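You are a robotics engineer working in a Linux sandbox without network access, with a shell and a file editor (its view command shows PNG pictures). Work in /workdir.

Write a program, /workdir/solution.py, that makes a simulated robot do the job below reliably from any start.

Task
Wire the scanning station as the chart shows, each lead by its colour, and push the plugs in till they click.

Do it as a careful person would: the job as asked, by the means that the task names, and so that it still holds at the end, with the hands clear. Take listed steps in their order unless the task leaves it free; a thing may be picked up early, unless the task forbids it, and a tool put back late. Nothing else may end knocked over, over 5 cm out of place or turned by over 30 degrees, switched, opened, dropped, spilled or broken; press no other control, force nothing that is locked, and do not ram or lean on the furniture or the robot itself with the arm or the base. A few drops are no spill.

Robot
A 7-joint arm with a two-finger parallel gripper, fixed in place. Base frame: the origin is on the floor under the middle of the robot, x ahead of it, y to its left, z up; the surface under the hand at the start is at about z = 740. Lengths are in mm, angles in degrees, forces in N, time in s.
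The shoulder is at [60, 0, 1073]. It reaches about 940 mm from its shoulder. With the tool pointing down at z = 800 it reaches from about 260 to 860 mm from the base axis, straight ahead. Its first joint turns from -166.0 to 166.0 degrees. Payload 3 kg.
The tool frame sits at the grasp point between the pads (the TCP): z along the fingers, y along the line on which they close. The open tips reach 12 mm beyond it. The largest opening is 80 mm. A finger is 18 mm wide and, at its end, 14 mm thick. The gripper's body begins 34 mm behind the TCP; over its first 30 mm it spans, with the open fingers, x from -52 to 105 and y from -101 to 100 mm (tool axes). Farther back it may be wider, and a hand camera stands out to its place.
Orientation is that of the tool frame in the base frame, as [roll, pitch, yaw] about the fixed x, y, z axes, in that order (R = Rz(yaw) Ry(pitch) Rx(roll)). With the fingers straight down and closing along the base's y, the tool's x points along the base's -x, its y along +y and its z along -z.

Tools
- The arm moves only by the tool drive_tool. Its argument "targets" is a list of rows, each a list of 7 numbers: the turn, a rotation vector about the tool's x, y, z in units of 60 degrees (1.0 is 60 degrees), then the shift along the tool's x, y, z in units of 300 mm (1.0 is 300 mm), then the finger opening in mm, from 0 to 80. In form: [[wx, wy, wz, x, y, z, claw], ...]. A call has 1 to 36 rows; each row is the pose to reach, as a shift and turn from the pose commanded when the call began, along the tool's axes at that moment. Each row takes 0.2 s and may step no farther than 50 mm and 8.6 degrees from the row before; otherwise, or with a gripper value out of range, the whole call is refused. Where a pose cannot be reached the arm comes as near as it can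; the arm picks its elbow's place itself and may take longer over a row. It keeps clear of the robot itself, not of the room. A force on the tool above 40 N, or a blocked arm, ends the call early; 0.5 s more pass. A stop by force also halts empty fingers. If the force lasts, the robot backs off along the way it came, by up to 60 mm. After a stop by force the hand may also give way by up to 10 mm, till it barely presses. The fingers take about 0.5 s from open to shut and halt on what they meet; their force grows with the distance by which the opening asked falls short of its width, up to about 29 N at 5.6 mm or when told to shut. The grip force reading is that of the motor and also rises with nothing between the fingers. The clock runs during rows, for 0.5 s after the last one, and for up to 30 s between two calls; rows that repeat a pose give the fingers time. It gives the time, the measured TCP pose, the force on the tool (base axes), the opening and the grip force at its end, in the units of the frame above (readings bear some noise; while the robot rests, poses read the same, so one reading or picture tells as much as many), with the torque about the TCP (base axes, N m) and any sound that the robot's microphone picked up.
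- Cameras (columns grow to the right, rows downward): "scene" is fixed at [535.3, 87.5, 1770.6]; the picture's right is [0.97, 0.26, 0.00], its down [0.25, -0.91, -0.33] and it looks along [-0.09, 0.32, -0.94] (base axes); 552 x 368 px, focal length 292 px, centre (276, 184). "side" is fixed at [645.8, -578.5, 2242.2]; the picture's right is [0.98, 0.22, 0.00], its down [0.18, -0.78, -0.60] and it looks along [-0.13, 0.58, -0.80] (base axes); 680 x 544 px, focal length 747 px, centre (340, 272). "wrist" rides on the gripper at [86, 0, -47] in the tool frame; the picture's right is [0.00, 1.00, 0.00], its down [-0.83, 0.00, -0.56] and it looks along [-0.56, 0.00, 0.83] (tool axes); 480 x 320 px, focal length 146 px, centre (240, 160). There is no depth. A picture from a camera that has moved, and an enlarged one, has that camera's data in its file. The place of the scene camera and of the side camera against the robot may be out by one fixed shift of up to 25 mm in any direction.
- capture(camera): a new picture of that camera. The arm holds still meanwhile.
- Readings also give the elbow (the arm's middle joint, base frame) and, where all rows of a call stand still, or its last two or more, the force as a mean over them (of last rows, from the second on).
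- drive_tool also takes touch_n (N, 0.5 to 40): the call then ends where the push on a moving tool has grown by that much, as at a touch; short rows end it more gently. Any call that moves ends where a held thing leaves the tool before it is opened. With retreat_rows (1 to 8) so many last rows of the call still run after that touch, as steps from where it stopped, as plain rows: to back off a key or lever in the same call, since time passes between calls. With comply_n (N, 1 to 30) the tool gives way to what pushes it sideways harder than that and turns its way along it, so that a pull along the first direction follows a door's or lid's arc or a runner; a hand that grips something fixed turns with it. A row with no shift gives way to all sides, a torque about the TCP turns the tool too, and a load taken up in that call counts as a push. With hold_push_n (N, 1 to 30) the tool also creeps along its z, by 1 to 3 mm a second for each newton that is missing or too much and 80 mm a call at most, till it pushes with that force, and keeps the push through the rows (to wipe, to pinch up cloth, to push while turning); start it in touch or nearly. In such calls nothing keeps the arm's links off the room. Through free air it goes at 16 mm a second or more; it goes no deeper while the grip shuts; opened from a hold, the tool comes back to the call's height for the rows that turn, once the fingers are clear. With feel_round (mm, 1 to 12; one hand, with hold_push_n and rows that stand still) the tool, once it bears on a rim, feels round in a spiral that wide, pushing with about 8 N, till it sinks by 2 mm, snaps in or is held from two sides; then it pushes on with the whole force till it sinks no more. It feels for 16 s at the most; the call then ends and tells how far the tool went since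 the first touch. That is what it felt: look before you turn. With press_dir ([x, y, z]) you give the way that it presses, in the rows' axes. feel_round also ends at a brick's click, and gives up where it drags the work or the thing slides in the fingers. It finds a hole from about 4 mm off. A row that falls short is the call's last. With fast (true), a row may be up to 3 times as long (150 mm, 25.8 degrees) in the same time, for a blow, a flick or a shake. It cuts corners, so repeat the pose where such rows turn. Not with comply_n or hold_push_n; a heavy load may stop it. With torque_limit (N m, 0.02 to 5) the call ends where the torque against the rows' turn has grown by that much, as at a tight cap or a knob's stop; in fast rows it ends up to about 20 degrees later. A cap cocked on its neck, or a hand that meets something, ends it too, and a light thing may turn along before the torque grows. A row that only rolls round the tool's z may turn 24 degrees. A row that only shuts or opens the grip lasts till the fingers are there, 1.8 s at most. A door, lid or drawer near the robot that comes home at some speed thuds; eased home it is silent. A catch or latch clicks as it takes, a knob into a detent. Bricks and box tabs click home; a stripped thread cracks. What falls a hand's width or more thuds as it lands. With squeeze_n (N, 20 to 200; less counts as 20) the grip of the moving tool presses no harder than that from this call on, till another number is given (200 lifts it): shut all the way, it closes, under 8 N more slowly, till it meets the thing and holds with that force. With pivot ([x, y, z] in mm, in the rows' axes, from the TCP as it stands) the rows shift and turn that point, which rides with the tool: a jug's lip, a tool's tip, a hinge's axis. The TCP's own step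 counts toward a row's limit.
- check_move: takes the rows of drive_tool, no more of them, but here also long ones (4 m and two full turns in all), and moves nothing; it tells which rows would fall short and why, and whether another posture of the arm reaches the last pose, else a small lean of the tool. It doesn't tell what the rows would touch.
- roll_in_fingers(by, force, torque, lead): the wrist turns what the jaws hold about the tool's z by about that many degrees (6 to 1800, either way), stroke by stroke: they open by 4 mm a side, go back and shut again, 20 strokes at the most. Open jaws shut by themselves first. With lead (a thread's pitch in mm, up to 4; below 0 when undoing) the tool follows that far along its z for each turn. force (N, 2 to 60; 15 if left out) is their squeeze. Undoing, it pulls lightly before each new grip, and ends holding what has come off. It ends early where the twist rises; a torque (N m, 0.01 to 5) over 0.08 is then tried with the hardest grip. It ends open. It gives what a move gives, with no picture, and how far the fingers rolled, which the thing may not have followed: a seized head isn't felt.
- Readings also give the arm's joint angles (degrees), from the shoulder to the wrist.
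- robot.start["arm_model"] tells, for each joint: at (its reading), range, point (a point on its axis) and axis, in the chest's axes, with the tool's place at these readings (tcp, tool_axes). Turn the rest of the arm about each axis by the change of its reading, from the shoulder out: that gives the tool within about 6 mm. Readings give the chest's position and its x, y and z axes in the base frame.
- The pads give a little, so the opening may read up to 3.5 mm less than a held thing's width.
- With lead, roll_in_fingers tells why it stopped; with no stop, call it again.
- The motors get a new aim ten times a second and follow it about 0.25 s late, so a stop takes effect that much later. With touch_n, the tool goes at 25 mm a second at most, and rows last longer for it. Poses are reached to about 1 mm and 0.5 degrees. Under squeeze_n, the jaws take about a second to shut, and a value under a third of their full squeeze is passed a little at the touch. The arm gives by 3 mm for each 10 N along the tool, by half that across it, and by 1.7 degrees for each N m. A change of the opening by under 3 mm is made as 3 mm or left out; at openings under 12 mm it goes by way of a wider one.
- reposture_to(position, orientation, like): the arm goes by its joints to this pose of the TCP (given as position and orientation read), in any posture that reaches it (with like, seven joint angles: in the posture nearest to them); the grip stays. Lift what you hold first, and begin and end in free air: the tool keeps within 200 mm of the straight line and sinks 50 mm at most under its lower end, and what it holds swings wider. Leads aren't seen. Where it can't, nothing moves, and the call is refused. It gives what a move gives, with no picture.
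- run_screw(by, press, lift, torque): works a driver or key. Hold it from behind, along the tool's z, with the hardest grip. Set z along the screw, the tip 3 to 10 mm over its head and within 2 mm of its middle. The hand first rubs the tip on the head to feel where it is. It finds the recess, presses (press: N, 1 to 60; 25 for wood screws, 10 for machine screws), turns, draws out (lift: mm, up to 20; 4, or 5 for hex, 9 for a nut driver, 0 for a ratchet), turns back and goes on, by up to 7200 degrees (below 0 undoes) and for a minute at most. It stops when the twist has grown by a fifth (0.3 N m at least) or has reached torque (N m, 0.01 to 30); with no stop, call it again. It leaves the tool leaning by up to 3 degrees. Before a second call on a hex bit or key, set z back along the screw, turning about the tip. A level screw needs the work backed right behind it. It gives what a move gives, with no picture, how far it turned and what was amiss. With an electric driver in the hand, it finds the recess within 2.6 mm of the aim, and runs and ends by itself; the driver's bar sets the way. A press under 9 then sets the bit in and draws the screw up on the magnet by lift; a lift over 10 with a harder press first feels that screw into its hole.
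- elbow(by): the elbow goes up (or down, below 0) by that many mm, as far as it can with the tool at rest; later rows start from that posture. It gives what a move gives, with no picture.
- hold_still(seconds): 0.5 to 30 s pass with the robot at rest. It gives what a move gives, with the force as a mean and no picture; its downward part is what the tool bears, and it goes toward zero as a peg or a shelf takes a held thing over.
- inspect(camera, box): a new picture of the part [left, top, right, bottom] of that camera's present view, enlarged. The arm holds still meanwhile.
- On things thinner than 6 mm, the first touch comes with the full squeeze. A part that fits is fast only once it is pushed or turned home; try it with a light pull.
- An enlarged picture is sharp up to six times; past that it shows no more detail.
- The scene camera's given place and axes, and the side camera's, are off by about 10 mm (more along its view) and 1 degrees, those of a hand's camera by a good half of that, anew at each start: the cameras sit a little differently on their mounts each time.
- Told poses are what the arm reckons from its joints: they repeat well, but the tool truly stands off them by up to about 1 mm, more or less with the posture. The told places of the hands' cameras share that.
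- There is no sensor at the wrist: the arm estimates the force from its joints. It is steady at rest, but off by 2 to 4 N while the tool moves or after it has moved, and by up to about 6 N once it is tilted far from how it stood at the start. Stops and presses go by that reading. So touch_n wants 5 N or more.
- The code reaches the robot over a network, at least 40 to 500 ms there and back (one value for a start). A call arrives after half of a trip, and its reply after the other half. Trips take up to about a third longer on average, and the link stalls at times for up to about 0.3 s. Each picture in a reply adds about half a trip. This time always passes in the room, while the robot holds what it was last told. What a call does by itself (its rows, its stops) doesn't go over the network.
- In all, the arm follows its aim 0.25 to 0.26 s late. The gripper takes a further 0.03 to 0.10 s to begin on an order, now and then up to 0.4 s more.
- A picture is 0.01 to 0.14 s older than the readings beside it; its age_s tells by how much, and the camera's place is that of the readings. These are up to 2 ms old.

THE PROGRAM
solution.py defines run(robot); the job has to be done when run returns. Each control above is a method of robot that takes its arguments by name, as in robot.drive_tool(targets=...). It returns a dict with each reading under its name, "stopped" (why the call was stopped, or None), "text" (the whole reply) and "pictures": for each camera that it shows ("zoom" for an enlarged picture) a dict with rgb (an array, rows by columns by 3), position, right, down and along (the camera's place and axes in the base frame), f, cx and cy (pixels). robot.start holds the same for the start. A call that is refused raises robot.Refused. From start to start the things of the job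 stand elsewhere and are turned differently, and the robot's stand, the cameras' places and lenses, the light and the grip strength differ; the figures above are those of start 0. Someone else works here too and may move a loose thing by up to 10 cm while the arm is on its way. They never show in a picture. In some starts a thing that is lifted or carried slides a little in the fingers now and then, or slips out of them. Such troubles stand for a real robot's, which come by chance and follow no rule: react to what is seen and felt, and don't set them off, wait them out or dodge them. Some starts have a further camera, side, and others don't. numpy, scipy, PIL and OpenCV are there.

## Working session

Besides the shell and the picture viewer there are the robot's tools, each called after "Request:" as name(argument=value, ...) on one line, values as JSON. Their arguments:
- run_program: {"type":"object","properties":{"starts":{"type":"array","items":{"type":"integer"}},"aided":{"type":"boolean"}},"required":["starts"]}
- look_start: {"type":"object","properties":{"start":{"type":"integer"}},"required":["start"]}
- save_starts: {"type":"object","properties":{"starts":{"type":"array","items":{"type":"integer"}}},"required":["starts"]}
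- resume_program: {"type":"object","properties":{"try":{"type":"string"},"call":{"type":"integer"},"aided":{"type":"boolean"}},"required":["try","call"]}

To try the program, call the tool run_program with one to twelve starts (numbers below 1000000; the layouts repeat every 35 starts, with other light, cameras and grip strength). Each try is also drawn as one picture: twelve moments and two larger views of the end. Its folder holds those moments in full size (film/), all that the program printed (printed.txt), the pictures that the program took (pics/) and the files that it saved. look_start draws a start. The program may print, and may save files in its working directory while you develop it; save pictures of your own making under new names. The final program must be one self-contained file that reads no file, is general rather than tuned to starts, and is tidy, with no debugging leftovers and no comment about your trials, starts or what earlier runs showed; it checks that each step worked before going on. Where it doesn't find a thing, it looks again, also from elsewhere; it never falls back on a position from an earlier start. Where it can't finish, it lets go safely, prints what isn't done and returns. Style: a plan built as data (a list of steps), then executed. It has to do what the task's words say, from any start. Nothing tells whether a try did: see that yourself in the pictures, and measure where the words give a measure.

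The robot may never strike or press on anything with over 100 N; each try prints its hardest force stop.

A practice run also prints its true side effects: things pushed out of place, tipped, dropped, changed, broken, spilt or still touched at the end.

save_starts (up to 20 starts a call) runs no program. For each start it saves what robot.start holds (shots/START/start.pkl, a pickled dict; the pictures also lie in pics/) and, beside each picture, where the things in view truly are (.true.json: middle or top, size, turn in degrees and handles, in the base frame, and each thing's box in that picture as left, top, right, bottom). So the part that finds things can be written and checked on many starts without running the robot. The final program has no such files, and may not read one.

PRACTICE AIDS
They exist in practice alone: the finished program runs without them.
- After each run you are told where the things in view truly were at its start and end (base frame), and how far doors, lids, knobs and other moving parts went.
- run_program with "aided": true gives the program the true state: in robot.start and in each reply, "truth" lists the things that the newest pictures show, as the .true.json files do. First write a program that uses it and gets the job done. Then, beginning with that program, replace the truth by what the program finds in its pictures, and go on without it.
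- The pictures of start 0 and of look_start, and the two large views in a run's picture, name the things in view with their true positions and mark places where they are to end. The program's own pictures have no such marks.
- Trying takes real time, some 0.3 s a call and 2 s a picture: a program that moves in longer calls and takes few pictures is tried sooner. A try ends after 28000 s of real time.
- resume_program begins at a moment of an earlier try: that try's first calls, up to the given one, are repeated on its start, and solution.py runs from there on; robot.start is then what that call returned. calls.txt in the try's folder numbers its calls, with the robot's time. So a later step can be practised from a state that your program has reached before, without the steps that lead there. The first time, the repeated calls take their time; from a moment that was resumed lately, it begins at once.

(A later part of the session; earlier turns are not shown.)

View /workdir/v/s.png

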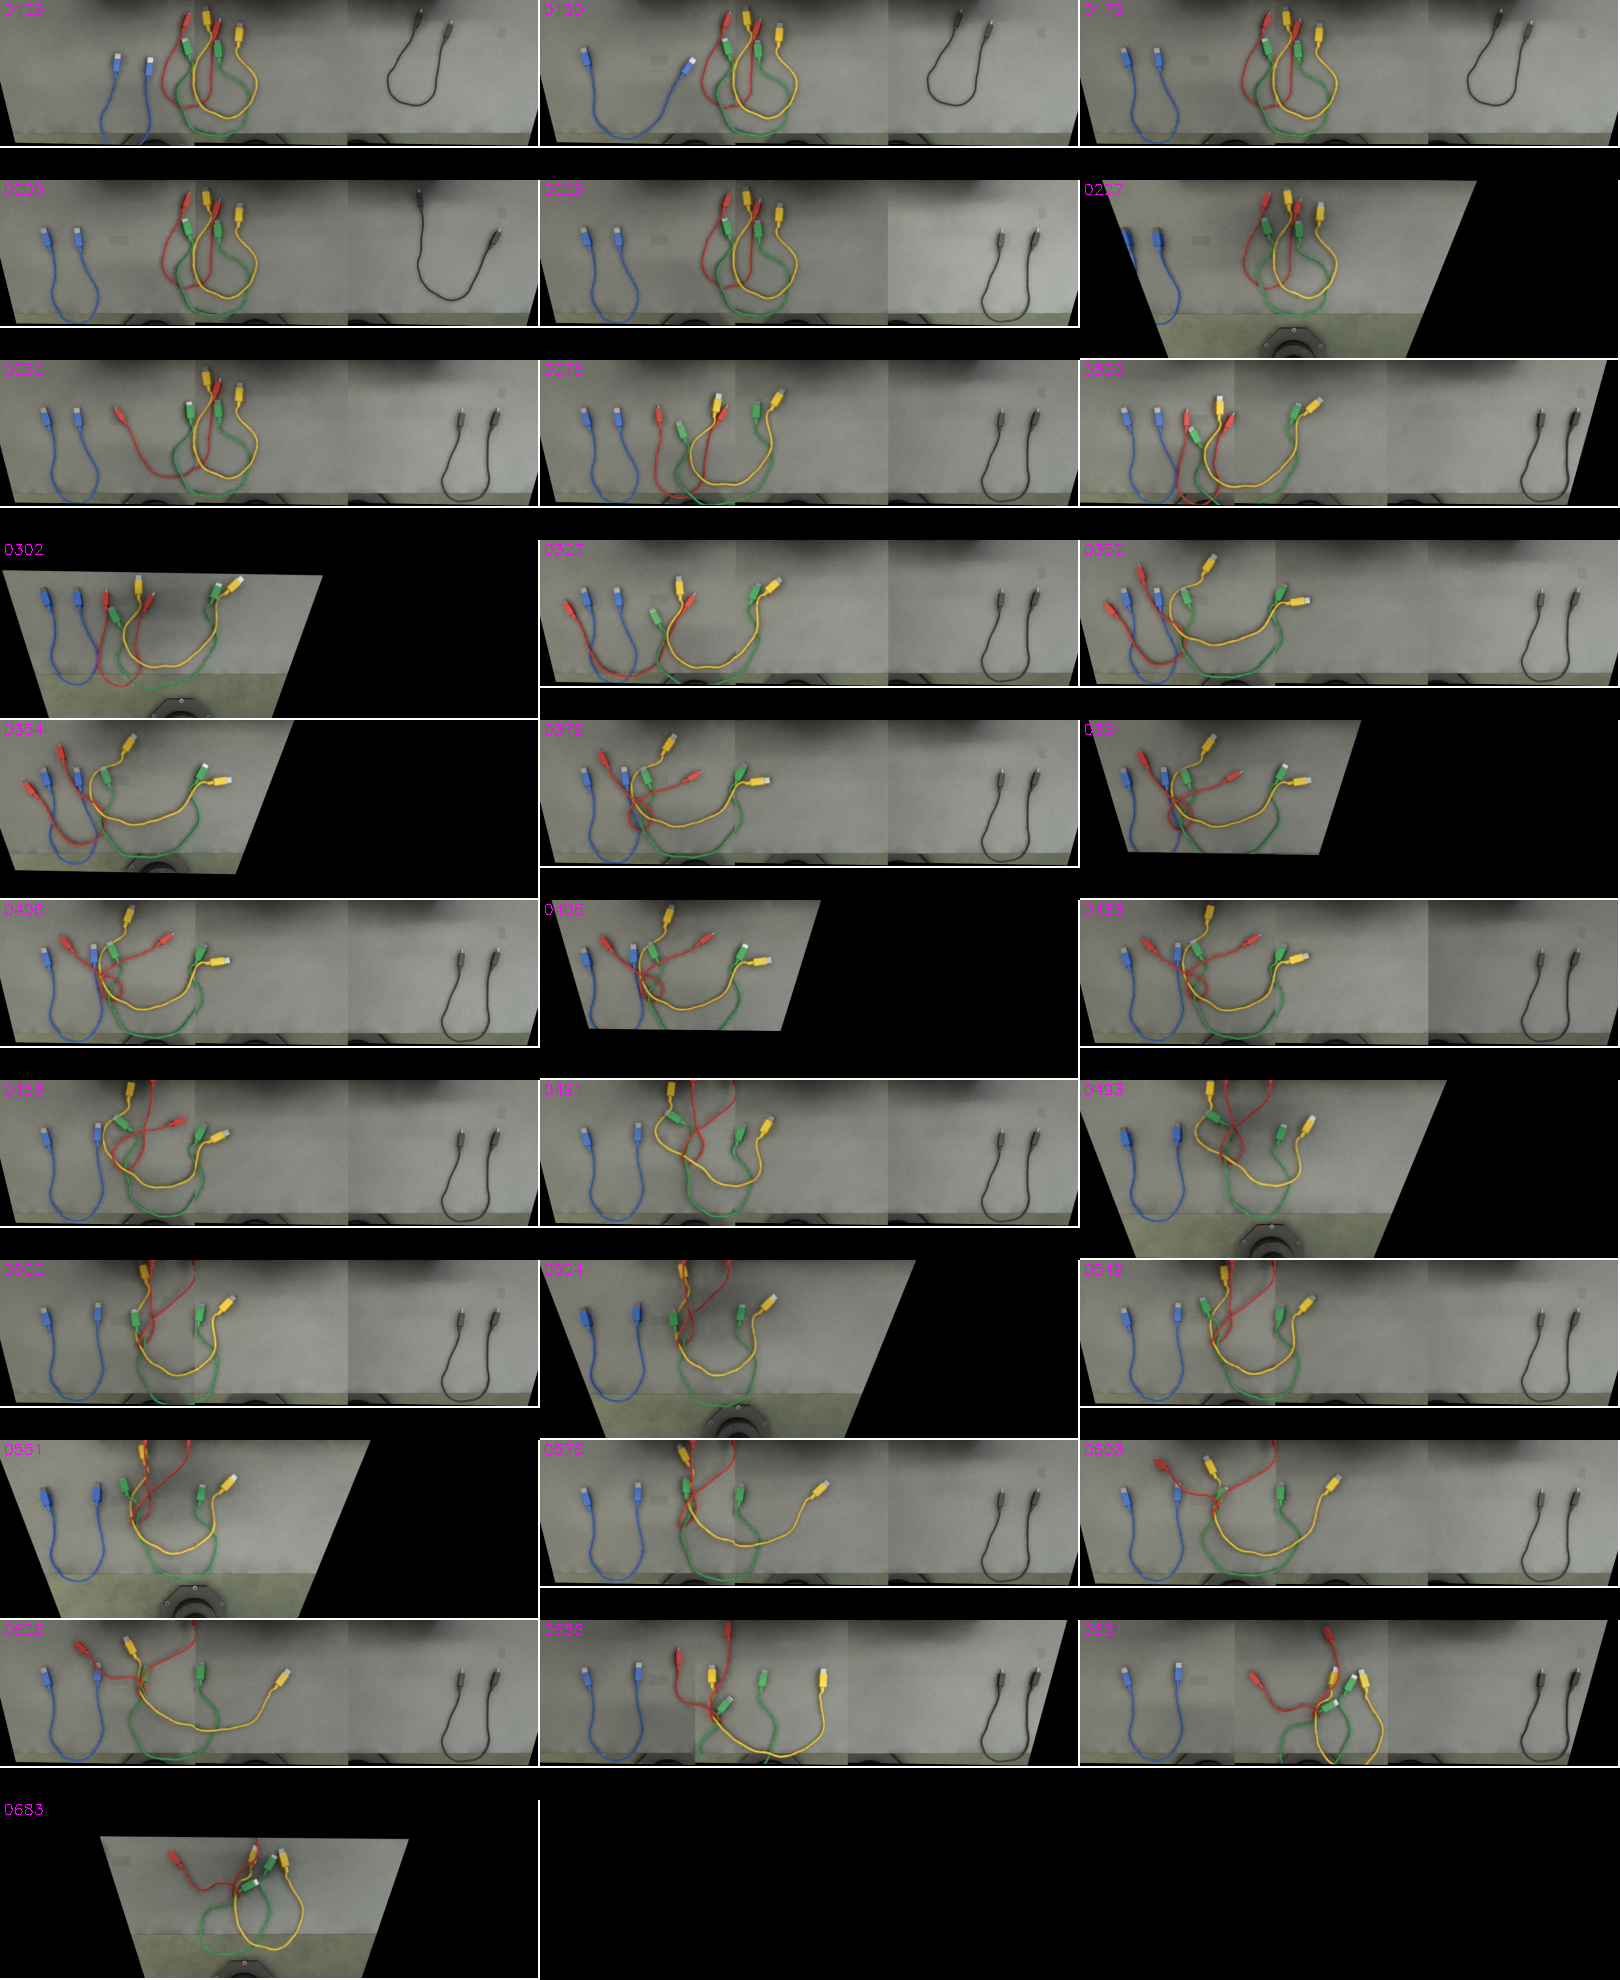

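```bash
cd /workdir; ls; cat src/build.sh; wc -l src/*.py; diff -r src /tmp/src_v26 | head -20
```

```text
O.dat
base.py
e1.py
e2.py
e3.py
final.py
firsts.py
geo.py
lg.sh
m1.py
m2.py
m3.py
m4.py
mont.py
pics
plugs.dat
pp.py
pv.py
runs
shots
show.py
solution.py
src
st.py
start0
sv.py
svs.py
t1.py
v
#!/bin/bash
cd /workdir/src
cat a_head.py b_station.py c_vision.py d_hand.py e_plan.py > ../final.py
if [ "$1" = final ]; then cp ../final.py ../solution.py; else cat ../final.py z_dev.py > ../solution.py; fi
python -m pyflakes ../final.py 2>/dev/null; python -c "import ast;ast.parse(open('/workdir/solution.py').read())"
  265 src/a_head.py
  108 src/b_station.py
  317 src/c_vision.py
  266 src/d_hand.py
   23 src/dev_collect.py
   29 src/dv.py
  269 src/e_plan.py
    4 src/ed.py
   13 src/t10.py
   10 src/t11.py
   10 src/t2.py
   22 src/t3.py
   10 src/t4.py
   11 src/t5.py
   15 src/t6.py
   14 src/t7.py
   11 src/t8.py
   41 src/t9.py
   15 src/x1.py
    6 src/x2.py
    9 src/x3.py
   14 src/x4.py
   12 src/x5.py
   13 src/x6.py
   13 src/x7.py
    9 src/x8.py
   68 src/z_dev.py
    6 src/z_resume.py
   25 src/z_shuffle.py
 1628 total
Only in src: z_shuffle.py
```

```bash
cd /workdir; cat src/a_head.py src/b_station.py
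```

```text
"""Wire the scanning station: every lead into the two sockets that the chart gives its colour.

Once the row of sockets is found, all places are in the station's frame: the origin lies on
the bench under the PRINT socket, x points into the devices, y to the left, z up.
Lengths are in mm, angles in degrees, forces in N.
"""
import itertools
import math
from collections import namedtuple

import cv2
import numpy as np
from scipy import ndimage
from scipy.optimize import least_squares
from scipy.spatial.transform import Rotation

# ---------------------------------------------------------------- the equipment

Socket = namedtuple("Socket", "y hole framed")      # framed: a light plate on a dark device
SOCKETS = {
    "printer DATA": Socket(334.2, "flat", False),
    "printer POWER": Socket(269.1, "round", False),
    "supply ONE": Socket(180.9, "round", True),
    "supply TWO": Socket(127.1, "round", True),
    "computer POWER": Socket(52.1, "round", True),
    "computer PRINT": Socket(0.0, "flat", True),
    "computer READ": Socket(-52.0, "square", True),
    "computer WEIGH": Socket(-104.0, "square", True),
    "scale DATA": Socket(-216.1, "square", False),
    "reader DATA": Socket(-338.8, "square", True),
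}
HOLES = {"round": (6.6, 6.6), "flat": (13.4, 5.8), "square": (13.1, 9.0)}
SOCKET_HEIGHT = 42.3
DEVICE_HEIGHT = 65.0
DEVICE_SPAN = (-382.0, 376.0)
BENCH_EDGE = -303.0
BENCH_LEVEL = 740.0

Shape = namedtuple("Shape", "width height tip")
PLUGS = {
    "red": Shape(13, 13, 10),
    "black": Shape(13, 13, 10),
    "green": Shape(17, 12, 9),
    "yellow": Shape(16, 14, 13),
    "blue": Shape(16, 14, 13),
}
HUES = {"red": (-25, 28, 50), "yellow": (52, 74, 120), "green": (130, 172, 210), "blue": (215, 252, 300)}
HALF_BODY = 15.0
BOOT_LENGTH, BOOT_RADII = 12.0, (4.0, 2.8)
EDGE_RADIUS = 1.6
CORD_WIDTH = 4.5

SHOULDER = np.array([60.0, 0.0, 1073.0])
HAND_LENGTH, WRIST_OFFSET = 207.0, 88.0
STRETCH = 710.0             # shoulder to wrist, with the elbow still a little bent
CAMERA_PLACE = np.array([86.0, 0.0, -47.0])
CAMERA_AXES = np.array([[0, -0.8265, -0.5628], [1, 0, 0], [0, -0.5628, 0.8265]])
UP = np.array([0.0, 0.0, 1.0])
FACING_DOWN = np.diag([-1.0, 1.0, -1.0])


class Setback(Exception):
    """A step did not work this time."""


# ---------------------------------------------------------------- geometry

def vec(x, y, z=0.0):
    return np.array([x, y, z], float)


def toward(heading):
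    return vec(math.cos(math.radians(heading)), math.sin(math.radians(heading)))


def bearing(direction):
    return math.degrees(math.atan2(direction[1], direction[0]))


def wrap(angle):
    return (angle + 180) % 360 - 180


def turn(rotation_vector):
    return Rotation.from_rotvec(rotation_vector, degrees=True).as_matrix()


def tool_axes(heading, lean=0.0, roll=0.0):
    """Fingers down, the camera behind them; a positive lean swings the fingertips forward."""
    return Rotation.from_euler("ZYX", (heading, -lean, roll), degrees=True).as_matrix() @ FACING_DOWN


def box_corners(centre, half):
    return centre + np.array(list(itertools.product((-1, 1), repeat=3))) * half


def beside_devices(y, margin):
    return (y < DEVICE_SPAN[0] - margin) | (y > DEVICE_SPAN[1] + margin)


class View:
    """A wrist picture and the camera that took it."""

    def __init__(self, picture, arm):
        self.picture = picture
        self.rgb = picture["rgb"].astype(np.float32)
        self.f = picture["f"]
        self.centre = np.array([picture["cx"], picture["cy"]], float)
        self.place(arm.frame, arm.origin, arm.mount)

    def place(self, frame, origin, mount):
        axes = np.column_stack([self.picture[k] for k in ("right", "down", "along")])
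        self.eye = frame.T @ (self.picture["position"] + axes @ mount[:3] - origin)
        self.axes = frame.T @ axes @ turn(mount[3:])

    def project(self, points):
        local = (points - self.eye) @ self.axes
        return self.centre + self.f * local[..., :2] / np.maximum(local[..., 2:], 1e-3)

    def sample(self, image, points, outside=np.nan):
        pixels = np.clip(self.project(points) - 0.5, -1e4, 1e4).astype(np.float32)
        return cv2.remap(image, pixels[..., 0], pixels[..., 1], cv2.INTER_LINEAR,
                         borderMode=cv2.BORDER_CONSTANT, borderValue=(outside,) * 4)


# ---------------------------------------------------------------- the arm

class Arm:
    """Moves and pictures in a frame of choice; keeps track of the commanded pose."""

    def __init__(self, robot):
        self.robot = robot
        self.reply = robot.start
        self.frame, self.origin, self.mount = np.eye(3), UP * BENCH_LEVEL, np.zeros(6)
        self.opening = min(80.0, robot.start["finger_gap"])
        self.aim = self.measured()
        self.sounds = []

    def measured(self):
        axes = Rotation.from_euler("xyz", self.reply["orientation"], degrees=True).as_matrix()
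        return np.array(self.reply["position"], float), axes

    @property
    def position(self):
        return self.frame.T @ (self.measured()[0] - self.origin)

    @property
    def axes(self):
        return self.frame.T @ self.measured()[1]

    @property
    def target(self):
        return self.frame.T @ (self.aim[0] - self.origin)

    @property
    def angles(self):
        heading, dip, roll = Rotation.from_matrix(self.frame.T @ self.aim[1] @ FACING_DOWN).as_euler("ZYX", True)
        return self.unwound(heading, self.target), -dip, roll

    @property
    def heading(self):
        return self.angles[0]

    @property
    def lean(self):
        return self.angles[1]

    @property
    def gap(self):
        return self.reply["finger_gap"]

    def azimuth(self, position):
        return bearing(self.origin + self.frame @ position) - bearing(self.frame[:, 0])

    def unwound(self, heading, position):
        """The heading as the last joint counts it at this place."""
        middle = self.azimuth(position) + 45
        return middle + wrap(heading - middle)

    def nearest_heading(self, heading, position):
        """The heading itself, or the nearest one that the last joint allows."""
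        middle = self.azimuth(position) + 45
        return middle + np.clip(wrap(heading - middle), -155, 155)

    def can_reach(self, position, heading=0.0, lean=0.0, leeway=0.0):
        fingers = self.frame @ tool_axes(heading, lean)[:, 2]
        wrist = self.origin + self.frame @ position - HAND_LENGTH * fingers - SHOULDER
        stretch = math.hypot(wrist @ fingers, np.linalg.norm(np.cross(wrist, fingers)) - WRIST_OFFSET)
        return (np.linalg.norm(wrist[:2]) > 230 and stretch < STRETCH + leeway
                and abs(wrap(self.nearest_heading(heading, position) - heading)) < 0.1)

    def within_reach(self, position, heading=0.0, lean=0.0):
        """The place itself, or the nearest one on the way from it to the middle of the arm's range."""
        outward = toward(self.azimuth(position))
        return next((position - outward * k for k in sorted(range(-100, 300, 5), key=abs)
                     if self.can_reach(position - outward * k, heading, lean)), position)

    def resume(self):
        """Count further moves from where the tool is, if that is not where it was sent."""
        place, axes = self.measured()
        twist = Rotation.from_matrix(axes.T @ self.aim[1]).magnitude()
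        if np.linalg.norm(place - self.aim[0]) > 1.2 or math.degrees(twist) > 0.6:
            self.aim = place, axes

    def drive(self, rows, **options):
        self.reply = self.robot.drive_tool(targets=rows, **options)
        if self.reply.get("heard"):
            self.sounds.append(str(self.reply["heard"]))
        halted = self.reply["stopped"] or "out of reach" in self.reply["text"]
        if halted:
            self.aim = self.measured()
        return not halted

    def bend_elbow(self):
        """An elbow that has passed the straight won't bend along a line; bring it back by the joints."""
        joints = list(self.reply["joint angles"])
        if joints[3] < 30:
            self.reply = self.robot.reposture_to(position=(self.measured()[0] * [0.92, 0.92, 1]).tolist(),
                                                 orientation=list(self.reply["orientation"]),
                                                 like=joints[:3] + [70] + joints[4:])
            self.aim = self.measured()

    def go(self, position=None, heading=None, lean=None, opening=None, roll=0.0, step=45.0, rest=0, **options):
        """Move in a straight line; tell whether the move ran to its end."""
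        position = self.target if position is None else position
        heading = self.heading if heading is None else self.unwound(heading, position)
        lean = self.lean if lean is None else lean
        self.opening = self.opening if opening is None else opening
        begin, end = np.r_[self.target, self.angles], np.r_[position, heading, lean, roll]
        span = end - begin
        count = math.ceil(max(1, np.linalg.norm(span[:3]) / step, np.linalg.norm(span[3:]) / 7))
        poses = [(self.origin + self.frame @ p[:3], self.frame @ tool_axes(*p[3:]))
                 for p in np.linspace(begin, end, count + 1)[1:]]
        poses += poses[-1:] * rest
        for first in range(0, len(poses), 24):
            batch = poses[first:first + 24]
            place, axes = self.aim
            rows = [[*(Rotation.from_matrix(axes.T @ a).as_rotvec(degrees=True) / 60).tolist(),
                     *(axes.T @ (p - place) / 300).tolist(), float(self.opening)] for p, a in batch]
            if not self.drive(rows, **options):
                return False
            self.aim = batch[-1]
        return True

    def travel(self, position, heading=0.0, lean=0.0, opening=None):
        """Move the empty hand through free air, where it has to end as commanded."""
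        if not self.go(position, heading, lean, opening):
            raise Setback("the hand did not get where it was sent")
        self.resume()

    def look(self, points=None):
        """A picture from the wrist, enlarged to the given points."""
        if points is None:
            return View(self.robot.capture(camera="wrist")["pictures"]["wrist"], self)
        lens = self.robot.start["pictures"]["wrist"]
        size = np.array(lens["rgb"].shape[1::-1])
        local = ((points - self.position) @ self.axes - CAMERA_PLACE) @ CAMERA_AXES
        pixels = [lens["cx"], lens["cy"]] + lens["f"] * local[:, :2] / np.maximum(local[:, 2:], 1)
        low, high = np.clip(pixels.min(0) - 4, 0, size), np.clip(pixels.max(0) + 4, 0, size)
        extent = np.ceil(size * np.clip(((high - low) / size).max(), 1 / 6, 1))
        corner = np.clip(np.round((low + high - extent) / 2), 0, size - extent)
        box = [int(v) for v in (*corner, *(corner + extent))]
        return View(self.robot.inspect(camera="wrist", box=box)["pictures"]["zoom"], self)


# ---------------------------------------------------------------- finding the station

def socket_place(name):
    return vec(0, SOCKETS[name].y, SOCKET_HEIGHT)


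def find_row(view):
    """Search a picture for the row of framed sockets: (share that matches, origin, heading)."""
    shade = np.log(view.rgb.min(2) + 12)
    cell = 3.0
    ahead, across = np.arange(90, 600, cell), np.arange(-660, 661, cell)
    framed = [round(s.y / cell) for s in SOCKETS.values() if s.framed]
    facing = bearing(view.axes[:, 1] + view.axes[:, 2])
    best = (0.0, None, None)
    for heading in facing + np.arange(-60, 61):
        floor = (view.eye * [1, 1, 0] + ahead[:, None, None] * toward(heading)
                 + across[None, :, None] * toward(heading + 90))
        hole, under, over, case = (view.sample(shade, floor + UP * (SOCKET_HEIGHT + rise))
                                   for rise in (0, -7.5, 7.5, 17))
        plate = (np.roll(hole, 3, 1) + np.roll(hole, -3, 1) + under + over) / 4
        case = np.maximum(np.maximum(np.roll(hole, 7, 1), np.roll(hole, -7, 1)), case)
        match = np.nan_to_num(np.clip(np.minimum(plate - case, 3 * (plate - hole)), 0, 0.5)) * 2
        match = (cv2.dilate(match, np.ones((3, 3))) + 0.2 * match) / 1.2
        total = np.mean([np.roll(match, -shift, 1) for shift in framed], 0)
        peak = np.unravel_index(total.argmax(), total.shape)
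        if total[peak] > best[0]:
            best = (float(total[peak]), floor[peak], heading)
    return best


def socket_pattern(socket, cell):
    size = (32, 28) if socket.framed else (23, 19)
    y, z = np.meshgrid(*(np.arange(-n / 2 + cell / 8, n / 2, cell / 4) for n in size))
    width, height = HOLES[socket.hole]
    if socket.hole == "round":
        outside = np.hypot(y, z) - width / 2
    else:
        outside = np.maximum(abs(y) - width / 2, abs(z) - height / 2)
    pattern = np.where(outside < 0, 0.25, np.where(outside < 0.7, 0.75, 1.0)).astype(np.float32)
    pattern[(abs(y) > 13) | (abs(z) > 11)] = 0.2
    return cv2.resize(pattern, None, fx=0.25, fy=0.25, interpolation=cv2.INTER_AREA)


def match_socket(view, name, search, cell=0.25):
    """The pixel at which an empty socket shows, or None."""
    pattern = socket_pattern(SOCKETS[name], cell)
    margin = round(search / cell)
    z, y = ((np.arange(n + 2 * margin) - (n - 1) / 2 - margin) * cell for n in pattern.shape)
    face = socket_place(name) + y[None, :, None] * vec(0, 1) + z[:, None, None] * UP
    score = cv2.matchTemplate(view.sample(view.rgb.mean(2), face, 0.0), pattern, cv2.TM_CCOEFF_NORMED)
    row, column = np.unravel_index(score.argmax(), score.shape)
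    if score.max() < 0.8 or max(abs(row - margin), abs(column - margin)) == margin:
        return None
    return view.project(socket_place(name) + vec(0, column - margin, row - margin) * cell)


def fit_station(arm, views, search):
    """Refine the station's frame and the camera's seat on the hand; count the sightings that agree."""
    sightings = []
    for view, names in views:
        view.place(arm.frame, arm.origin, arm.mount)
        found = ((name, match_socket(view, name, search)) for name in names)
        sightings += [(view, socket_place(name), pixel) for name, pixel in found if pixel is not None]

    def misses(v):
        for view, _ in views:
            view.place(turn(UP * v[3]), v[:3], v[4:])
        seen = [(view.project(place) - pixel) / view.f * np.linalg.norm(place - view.eye)
                for view, place, pixel in sightings]
        expected = np.r_[(v[2] - BENCH_LEVEL) / 3, v[4:7] / 6, v[7:] / 0.6] * 0.5
        return np.concatenate([expected, *seen])

    fit = least_squares(misses, np.r_[arm.origin, bearing(arm.frame[:, 0]), arm.mount],
                        loss="soft_l1", f_scale=0.4)
    arm.origin, arm.frame, arm.mount = fit.x[:3], turn(UP * fit.x[3]), fit.x[4:]
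    return int(np.sum(np.linalg.norm(fit.fun[7:].reshape(-1, 2), axis=1) < 1.0))


def measure_station(arm):
    """Look at the sockets from several sides; tell whether they are where the frame says."""
    views = []
    for y, heading, distance, height, lean in [
            (-26, 0, 130, 210, 0), (-26, 40, 110, 160, 0), (-26, 0, 80, 140, 0), (-26, -40, 110, 160, 0),
            (-26, 0, 90, 120, 22), (-270, 0, 90, 170, 0), (150, 0, 90, 170, 0), (290, 0, 90, 170, 0)]:
        arm.travel(vec(0, y, height) - toward(heading) * distance, heading, lean)
        names = [name for name, socket in SOCKETS.items() if abs(socket.y - y) < 125]
        corners = np.concatenate([box_corners(socket_place(name), vec(0, 28, 28)) for name in names])
        views.append((arm.look(corners), names))
    fit_station(arm, views, 20)
    return fit_station(arm, views, 8) >= 0.6 * sum(len(names) for _, names in views)


def find_station(arm):
    """Face the row of sockets, looking round if need be, and make the station's frame the arm's."""
    share, origin, _ = find_row(View(arm.robot.start["pictures"]["wrist"], arm))
    first = bearing(origin if share > 0.65 else arm.position)
    for change, distance in itertools.product((0, -30, 30, -65, 65), (470, 400)):
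        arm.frame, arm.origin, arm.mount = np.eye(3), UP * BENCH_LEVEL, np.zeros(6)
        arm.travel(arm.target * [1, 1, 0] + UP * max(arm.target[2], 270), arm.heading)
        arm.travel(toward(first + change) * distance + UP * 270, first + change)
        share, origin, heading = find_row(arm.look())
        if share > 0.6:
            arm.frame, arm.origin = turn(UP * heading), origin + UP * BENCH_LEVEL
            if measure_station(arm):
                return
    raise Setback("the row of sockets was not found")
```

```bash
cd /workdir; cat src/c_vision.py
```

```text
# ---------------------------------------------------------------- seeing the leads

Plug = namedtuple("Plug", "colour position axes on_side")      # x of the axes points to the tip
Crossing = namedtuple("Crossing", "distance point on_top")


def width_of(plug):
    return PLUGS[plug.colour][1 if plug.on_side else 0]


def height_of(plug):
    return PLUGS[plug.colour][0 if plug.on_side else 1]


def white_balance(view):
    grey = np.median(view.rgb.reshape(-1, 3), 0) + 1
    return grey.mean() / grey


def paint(view, white):
    """Add two maps for each colour to a view: where it shows (0 to 1), and how strongly."""
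    rgb = cv2.GaussianBlur(view.rgb, (0, 0), 0.7) * white
    warm, sunny = rgb[..., 0] - rgb[..., 1], (rgb[..., 0] + rgb[..., 1] - 2 * rgb[..., 2]) / 3 ** 0.5
    hue = np.degrees(np.arctan2(sunny, warm))
    view.coloured = np.clip(np.hypot(warm, sunny) / (np.minimum(rgb.sum(2), 400) + 30) * 9 - 0.7, 0, 1)
    view.masks, view.strengths = {}, {}
    for colour, (low, usual, high) in HUES.items():
        within = np.clip(np.minimum(wrap(hue - low), wrap(high - hue)) / 8, 0, 1)
        view.masks[colour] = view.coloured * within
        view.strengths[colour] = np.hypot(warm, sunny) * np.cos(np.radians(hue - usual))
    light = rgb.mean(2)
    cell = 5 * view.f / max(view.eye[2], 100)
    small = cv2.resize(light, None, fx=1 / cell, fy=1 / cell, interpolation=cv2.INTER_AREA)
    bench = cv2.resize(ndimage.percentile_filter(small, 60, 11), light.shape[::-1])
    plain = np.clip(1 - 3 * cv2.dilate(view.coloured, np.ones((3, 3))), 0, 1)
    shade = (light + 5) / (bench + 5)
    dark = np.clip((0.78 - shade) / 0.12, 0, 1) * plain
    disc = cv2.getStructuringElement(cv2.MORPH_ELLIPSE, (2 * round(1.6 * cell) + 1,) * 2)
    glossy = cv2.morphologyEx(dark, cv2.MORPH_CLOSE, disc) * np.clip((1.05 - shade) / 0.15, 0, 1)
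    view.masks["black"] = np.maximum(dark, glossy * plain)
    view.strengths["black"] = -np.log(rgb.max(2) + 10)
    return view


def plug_pattern(shape):
    """Weights on a millimetre grid that answer to a plug seen from above."""
    along, across = np.meshgrid(np.arange(-28, 29), abs(np.arange(-16, 17)))
    narrow, wide = min(shape[:2]) / 2, max(shape[:2]) / 2
    body, boot = abs(along) < HALF_BODY, (along < -HALF_BODY - 1) & (along >= -27)
    zones = [(1.0, body & (across < narrow)),
             (-0.6, body & (across > wide + 2.5) & (across < wide + 7)),
             (-0.35, (along > HALF_BODY + 1) & (along < 26) & (across < narrow)),
             (0.3, boot & (across < 3)),
             (-0.2, boot & (across > 5) & (across < 10))]
    return sum(weight * zone / zone.sum() for weight, zone in zones).astype(np.float32)


def grid(centre, heading, half_length, half_width):
    along, across = np.meshgrid(np.arange(-half_length, half_length + 1), np.arange(-half_width, half_width + 1))
    return centre + along[..., None] * toward(heading) + across[..., None] * toward(heading + 90)


def spot_plugs(view, colour, centre, half_length, half_width):
    """Loose plugs of a colour in a part of the bench: a list of (score, plug)."""
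    shape = PLUGS[colour]
    own = view.masks[colour]
    hidden = np.max([mask for other, mask in view.masks.items() if other != colour], 0)
    layers = np.dstack([own, hidden])
    pattern = plug_pattern(shape)
    area = grid(centre * [1, 1, 0] + UP * 8, 0, half_length, half_width)
    thick = cv2.GaussianBlur(view.sample(own, area, 0.0), (0, 0), 4.5)
    peaks = (thick > 0.47) & (thick == cv2.dilate(thick, np.ones((13, 13))))
    found = []
    for peak in area[peaks]:
        best = (0.0,)
        for heading in range(0, 360, 6):
            patch = grid(peak, heading, 40, 22)
            seen, covered = cv2.split(view.sample(layers, patch, 0.0))
            excused = cv2.matchTemplate(covered * (1 - seen), pattern.clip(0), cv2.TM_CCORR)
            score = cv2.matchTemplate(seen, pattern, cv2.TM_CCORR) + 0.5 * np.minimum(excused, 0.4)
            row, column = np.unravel_index(score.argmax(), score.shape)
            if score.max() > best[0]:
                middle = patch[row + 16, column + 28] * [1, 1, 0] + UP * shape.height / 2
                best = (float(score.max()), Plug(colour, middle, turn(UP * heading), False))
        found.append(best)
    return [entry for entry in found if entry[0] > 0.75]


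def outline(plug, eye):
    """Points on a plug's outline and their outward normals, in the plug's own axes."""
    eye = plug.axes.T @ (eye - plug.position)
    core = vec(HALF_BODY, width_of(plug) / 2, height_of(plug) / 2) - EDGE_RADIUS
    points, normals = [], []
    for axis, first, second in itertools.product(range(3), (-1, 1), (-1, 1)):
        middle = np.insert([first, second], axis, 0) * core
        if np.sum((np.sign(middle) * eye > core + EDGE_RADIUS)) != 1:
            continue
        for offset in np.linspace(-1, 1, int(core[axis] * 1.4) + 1) * (core[axis] - 0.4):
            point = middle + offset * np.eye(3)[axis]
            normal = np.cross(np.eye(3)[axis], point - eye)
            normal *= np.sign(normal @ middle) / np.linalg.norm(normal)
            points.append(point + EDGE_RADIUS * normal)
            normals.append(normal)
    on_body = len(points)
    for share, side in itertools.product(np.linspace(0.15, 0.85, 6), (-1, 1)):
        point = vec(-HALF_BODY - BOOT_LENGTH * share, 0)
        normal = side * np.cross([1, 0, 0], point - eye)
        normal /= np.linalg.norm(normal)
        points.append(point + normal * np.interp(share, (0, 1), BOOT_RADII))
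        normals.append(normal)
    points, normals = np.array(points), np.array(normals)

    rays = points + 0.8 * normals - eye
    rays /= np.linalg.norm(rays, axis=1, keepdims=True)
    walls = (np.array([-1, 1])[:, None, None] * (core + 0.7 * EDGE_RADIUS) - eye) / (rays + 1e-9)
    hits_body = walls.min(0).max(1) < walls.max(0).min(1)
    tail = np.array([vec(-HALF_BODY - back, 0) for back in range(1, 22, 2)]) - eye
    hits_tail = np.linalg.norm(np.cross(tail, rays[:, None]), axis=2).min(1) < BOOT_RADII[0] + 0.3
    free = ~np.r_[hits_tail[:on_body], hits_body[on_body:]]
    return points[free], normals[free], eye


def find_edges(view, plug, search, step=0.1):
    """For each point of the outline: how far outside it the picture has an edge, and how clear a one."""
    points, normals, eye = outline(plug, view.eye)
    offsets = np.arange(-search - 0.8, search + 0.81, step)
    tangents = np.cross(normals, points - eye)
    tangents /= np.linalg.norm(tangents, axis=1, keepdims=True)
    black = plug.colour == "black"
    layers = np.dstack([view.strengths[plug.colour], view.coloured if black else view.masks[plug.colour]])
    lines = points[:, None] + normals[:, None] * offsets[:, None]
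    profile = np.mean([view.sample(layers, plug.position + (lines + shift * tangents[:, None]) @ plug.axes.T)
                       for shift in (-0.5, 0, 0.5)], 0)
    strength, mask = np.moveaxis(np.nan_to_num(profile), 2, 0)
    blur = max(0.8 * np.linalg.norm(eye) / view.f, 0.12) / step
    fall = -2.5 * blur * ndimage.gaussian_filter1d(strength, blur, axis=1, order=1, mode="nearest")[:, 7:-7]
    inner, outer, offsets = mask[:, :-14], mask[:, 14:], offsets[7:-7]
    if black:
        clarity = np.maximum(fall, -0.4 * fall) * (1 - inner) / 0.3
    else:
        clarity = fall / (strength[:, :-14].clip(0) + 8) * np.clip(inner - outer, 0, 1) / 0.45
    clarity[np.isnan(profile).any((1, 2))] = 0
    best = (clarity * (1 - 0.4 * (offsets / search) ** 2)).argmax(1)
    slopes = np.hstack([normals, np.radians(np.cross(points, normals))])
    return slopes, offsets[best], np.clip(clarity[np.arange(len(best)), best], 0, 1)


def fit_plug(views, guess, doubt, searches=(4, 3, 2, 1.2, 0.8)):
    """Lay a plug's outline on its edges in the views: (share of the outline that fits, plug).

    doubt: how far the guess may be out, as shifts along and turns about the plug's axes.
    """
    change, plug, stiffness = np.zeros(6), guess, np.array(doubt, float) ** -2
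    for search in searches:
        slopes, offsets, clarity = map(np.concatenate, zip(*(find_edges(v, plug, search) for v in views)))
        update = np.zeros(6)
        for tolerance in (search / 2, search / 3, 0.3, 0.25):
            weights = 6 * clarity / (1 + ((offsets - slopes @ update) / tolerance) ** 2) ** 2
            update = np.linalg.solve(slopes.T @ (slopes * weights[:, None]) + np.diag(stiffness),
                                     slopes.T @ (weights * offsets) - stiffness * change)
        change += update
        plug = guess._replace(position=guess.position + guess.axes @ change[:3],
                              axes=guess.axes @ turn(change[3:]))
    return float(np.mean(clarity * (abs(offsets - slopes @ update) < 0.5))), plug


def measure_plug(views, guess):
    """The best fit among the ways in which a plug may lie where it was spotted."""
    shape = PLUGS[guess.colour]
    sight = guess.position - views[0].eye
    fits = []
    for on_side, rise in itertools.product({False, shape.width != shape.height}, (0, 6, 14)):
        level = (shape.width if on_side else shape.height) / 2 + rise
        start = guess._replace(position=guess.position + sight * (level - guess.position[2]) / sight[2],
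                               on_side=on_side)
        quality, plug = fit_plug(views, start, (5, 5, 2 + rise / 4, 2 + rise, 2 + rise, 8))
        fits.append((quality - 0.03 * on_side - 0.004 * rise, plug))
    return max(fits, key=lambda fit: fit[0])


def obstacles_round(views, plug):
    """Points near a plug at which all views show the same colour, the plug itself left out."""
    floor = grid(plug.position * [1, 1, 0], 0, 50, 50)[::2, ::2]
    points = np.concatenate([floor + UP * z for z in (2, 5, 8, 11, 14, 18, 22, 27, 33, 40)])
    half = vec(HALF_BODY, width_of(plug) / 2, height_of(plug) / 2)
    body = np.r_[box_corners(np.zeros(3), half + 1.2), box_corners(vec(-HALF_BODY - BOOT_LENGTH, 0), 4)]
    filled = np.zeros(points.shape[:2])
    for colour in HUES:
        seen = []
        for view in views:
            mask = view.masks[colour].copy()
            if colour == plug.colour:
                corners = view.project(plug.position + body @ plug.axes.T)
                cv2.fillConvexPoly(mask, cv2.convexHull(np.round(corners).astype(np.int32)), 0)
            seen.append(view.sample(mask, points, 0.0))
        filled = np.maximum(filled, np.min(seen, 0))
    return points[filled > 0.7]


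def neighbours_of(view, plug):
    """Points near a plug that other plugs take up: wherever a lead shows far wider than a cord."""
    area = grid(plug.position * [1, 1, 0] + UP * 9, 0, 55, 55)
    along, across, _ = np.moveaxis(abs((area - plug.position) @ plug.axes), 2, 0)
    apart = (along > HALF_BODY + 2) | (across > width_of(plug) / 2 + 2)
    disc = cv2.getStructuringElement(cv2.MORPH_ELLIPSE, (11, 11))
    return area[np.any([ndimage.binary_opening((view.sample(mask, area, 0.0) > 0.5) & apart, disc)
                        for mask in view.masks.values()], 0)]


class Survey:
    """The bench from above: where each lead shows, and where its loose plugs lie."""

    CENTRE, HALF_LENGTH, HALF_WIDTH = vec(-226, 0), 220, 600

    def __init__(self, views, found=()):
        self.views, self.found, self.traced = views, dict(found), {}
        self.floor = grid(self.CENTRE + UP * 3, 0, self.HALF_LENGTH, self.HALF_WIDTH)
        nearest = np.argmin([abs(self.floor[..., 1] - view.eye[1]) for view in views], 0)
        self.leads, self.strengths = {}, {}
        for colour in PLUGS:
            self.leads[colour] = np.choose(nearest, [v.sample(v.masks[colour], self.floor, 0.0) for v in views])
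            self.strengths[colour] = np.choose(nearest, [v.sample(v.strengths[colour], self.floor, 0.0) for v in views])

    def at(self, layer, points):
        cells = (points - self.floor[0, 0])[..., 1::-1]
        return ndimage.map_coordinates(layer, np.moveaxis(cells, -1, 0), order=1)

    def others(self, colour):
        return np.max([mask for other, mask in self.leads.items() if other != colour], 0)

    def plugs(self, colour):
        """What looks like a loose plug of this colour, the clearest first."""
        if colour not in self.found:
            rated = []
            for view in self.views:
                for score, plug in spot_plugs(view, colour, vec(-136, view.eye[1]), 162, 235):
                    quality, _ = fit_plug([view], plug, (3, 3, 1, 1, 1, 8), (3, 2, 1.2))
                    x, y, _ = plug.position
                    on_bench = BENCH_EDGE < x and abs(y) < self.HALF_WIDTH and (x < -18 or beside_devices(y, 15))
                    if score + quality > 1.25 and on_bench:
                        rated.append((score + quality - abs(y - view.eye[1]) / 2000, plug))
            self.found[colour] = []
            for _, plug in sorted(rated, key=lambda entry: -entry[0]):
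                if all(np.linalg.norm(plug.position - other.position) > 14 for other in self.found[colour]):
                    self.found[colour].append(plug)
        return self.found[colour]

    def cord(self, plug, length=300):
        """Follow the cord behind a plug: points on it, 3 mm apart."""
        trail = np.maximum(cv2.GaussianBlur(self.leads[plug.colour], (0, 0), 2),
                           0.5 * cv2.GaussianBlur(self.others(plug.colour), (0, 0), 3))
        bends = np.array(list(itertools.product(range(-18, 19, 3), range(-6, 7, 3))))
        turns = bends[:, :1] + bends[:, 1:] * np.arange(7)
        heading = bearing(-plug.axes[:, 0])
        points = [plug.position * [1, 1, 0] + (HALF_BODY + BOOT_LENGTH) * toward(heading)]
        while 3 * len(points) < length:
            angles = np.radians(heading + turns)
            arcs = points[-1] + 3 * np.cumsum(np.dstack([np.cos(angles), np.sin(angles), 0 * angles]), 1)
            scores = self.at(trail, arcs).mean(1) - abs(bends) @ [0.003, 0.006]
            if scores.max() < 0.12:
                break
            points.append(arcs[scores.argmax(), 0])
            heading += bends[scores.argmax(), 0]
        return np.array(points)

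    def course(self, plug):
        """A plug and the cord behind it as points, 1 mm apart."""
        ahead = toward(bearing(plug.axes[:, 0]))
        body = plug.position * [1, 1, 0] + np.arange(HALF_BODY, -HALF_BODY - BOOT_LENGTH, -3)[:, None] * ahead
        return ndimage.zoom(np.r_[body, self.cord(plug)], (3, 1), order=1)

    def lead(self, colour):
        """Points along a whole loose lead, from one plug to the other."""
        if colour not in self.traced:
            halves = [self.course(plug)[::way] for plug, way in zip(self.plugs(colour), (1, -1))]
            self.traced[colour] = np.concatenate(halves)
        return self.traced[colour]

    def encloses(self, colour, point):
        return cv2.pointPolygonTest(self.lead(colour)[:, :2].astype(np.float32), point[:2].tolist(), False) > 0

    def prominence(self, colour, course):
        """How strongly a lead's own colour shows along it; 1 is usual."""
        strength = ndimage.minimum_filter1d(self.at(self.strengths[colour], course), 5)
        usual = np.median(strength)
        return 1 + strength - usual if colour == "black" else strength / max(usual, 1)

    def crossings(self, plug, other):
        """Where the cord behind a plug crosses another lead, the nearest place first."""
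        own, theirs = self.course(plug), self.lead(other)
        gaps = np.linalg.norm(own[:, None] - theirs, axis=2)
        nearest, gaps = gaps.argmin(1), gaps.min(1)
        on_top = self.prominence(plug.colour, own) > self.prominence(other, theirs)[nearest]
        return [Crossing(k, own[k], on_top[k])
                for k in np.flatnonzero((gaps < 1.5) & (gaps == ndimage.minimum_filter1d(gaps, 21)))]

    def uppermost(self, colour, other):
        """The colours that are on top where two leads cross: none, one, or both if they are hooked together."""
        if not (self.plugs(colour) and self.plugs(other)):
            return set()
        return {colour if crossing.on_top else other
                for plug in self.plugs(colour)[:2] for crossing in self.crossings(plug, other)}

    def clearing(self, wish, colour, neighbours, usable):
        """The usable place nearest to a wish where a plug can lie free of other leads and plugs."""
        taken = self.others(colour) > 0.4
        for plug in neighbours:
            taken |= np.linalg.norm(self.floor - plug.position, axis=2) < 25
        room = ndimage.distance_transform_edt(cv2.dilate(taken.astype(np.uint8), np.ones((1, 41))) == 0)
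        cost = np.linalg.norm(self.floor - wish, axis=2) + 10 * np.maximum(28 - room, 0)
        places, cost = self.floor[::5, ::5].reshape(-1, 3) * [1, 1, 0], cost[::5, ::5].ravel()
        for place in places[cost.argsort()]:
            if -240 < place[0] < -85 and usable(place):
                return place
        raise Setback(f"there is no free place for the {colour} plug")
```

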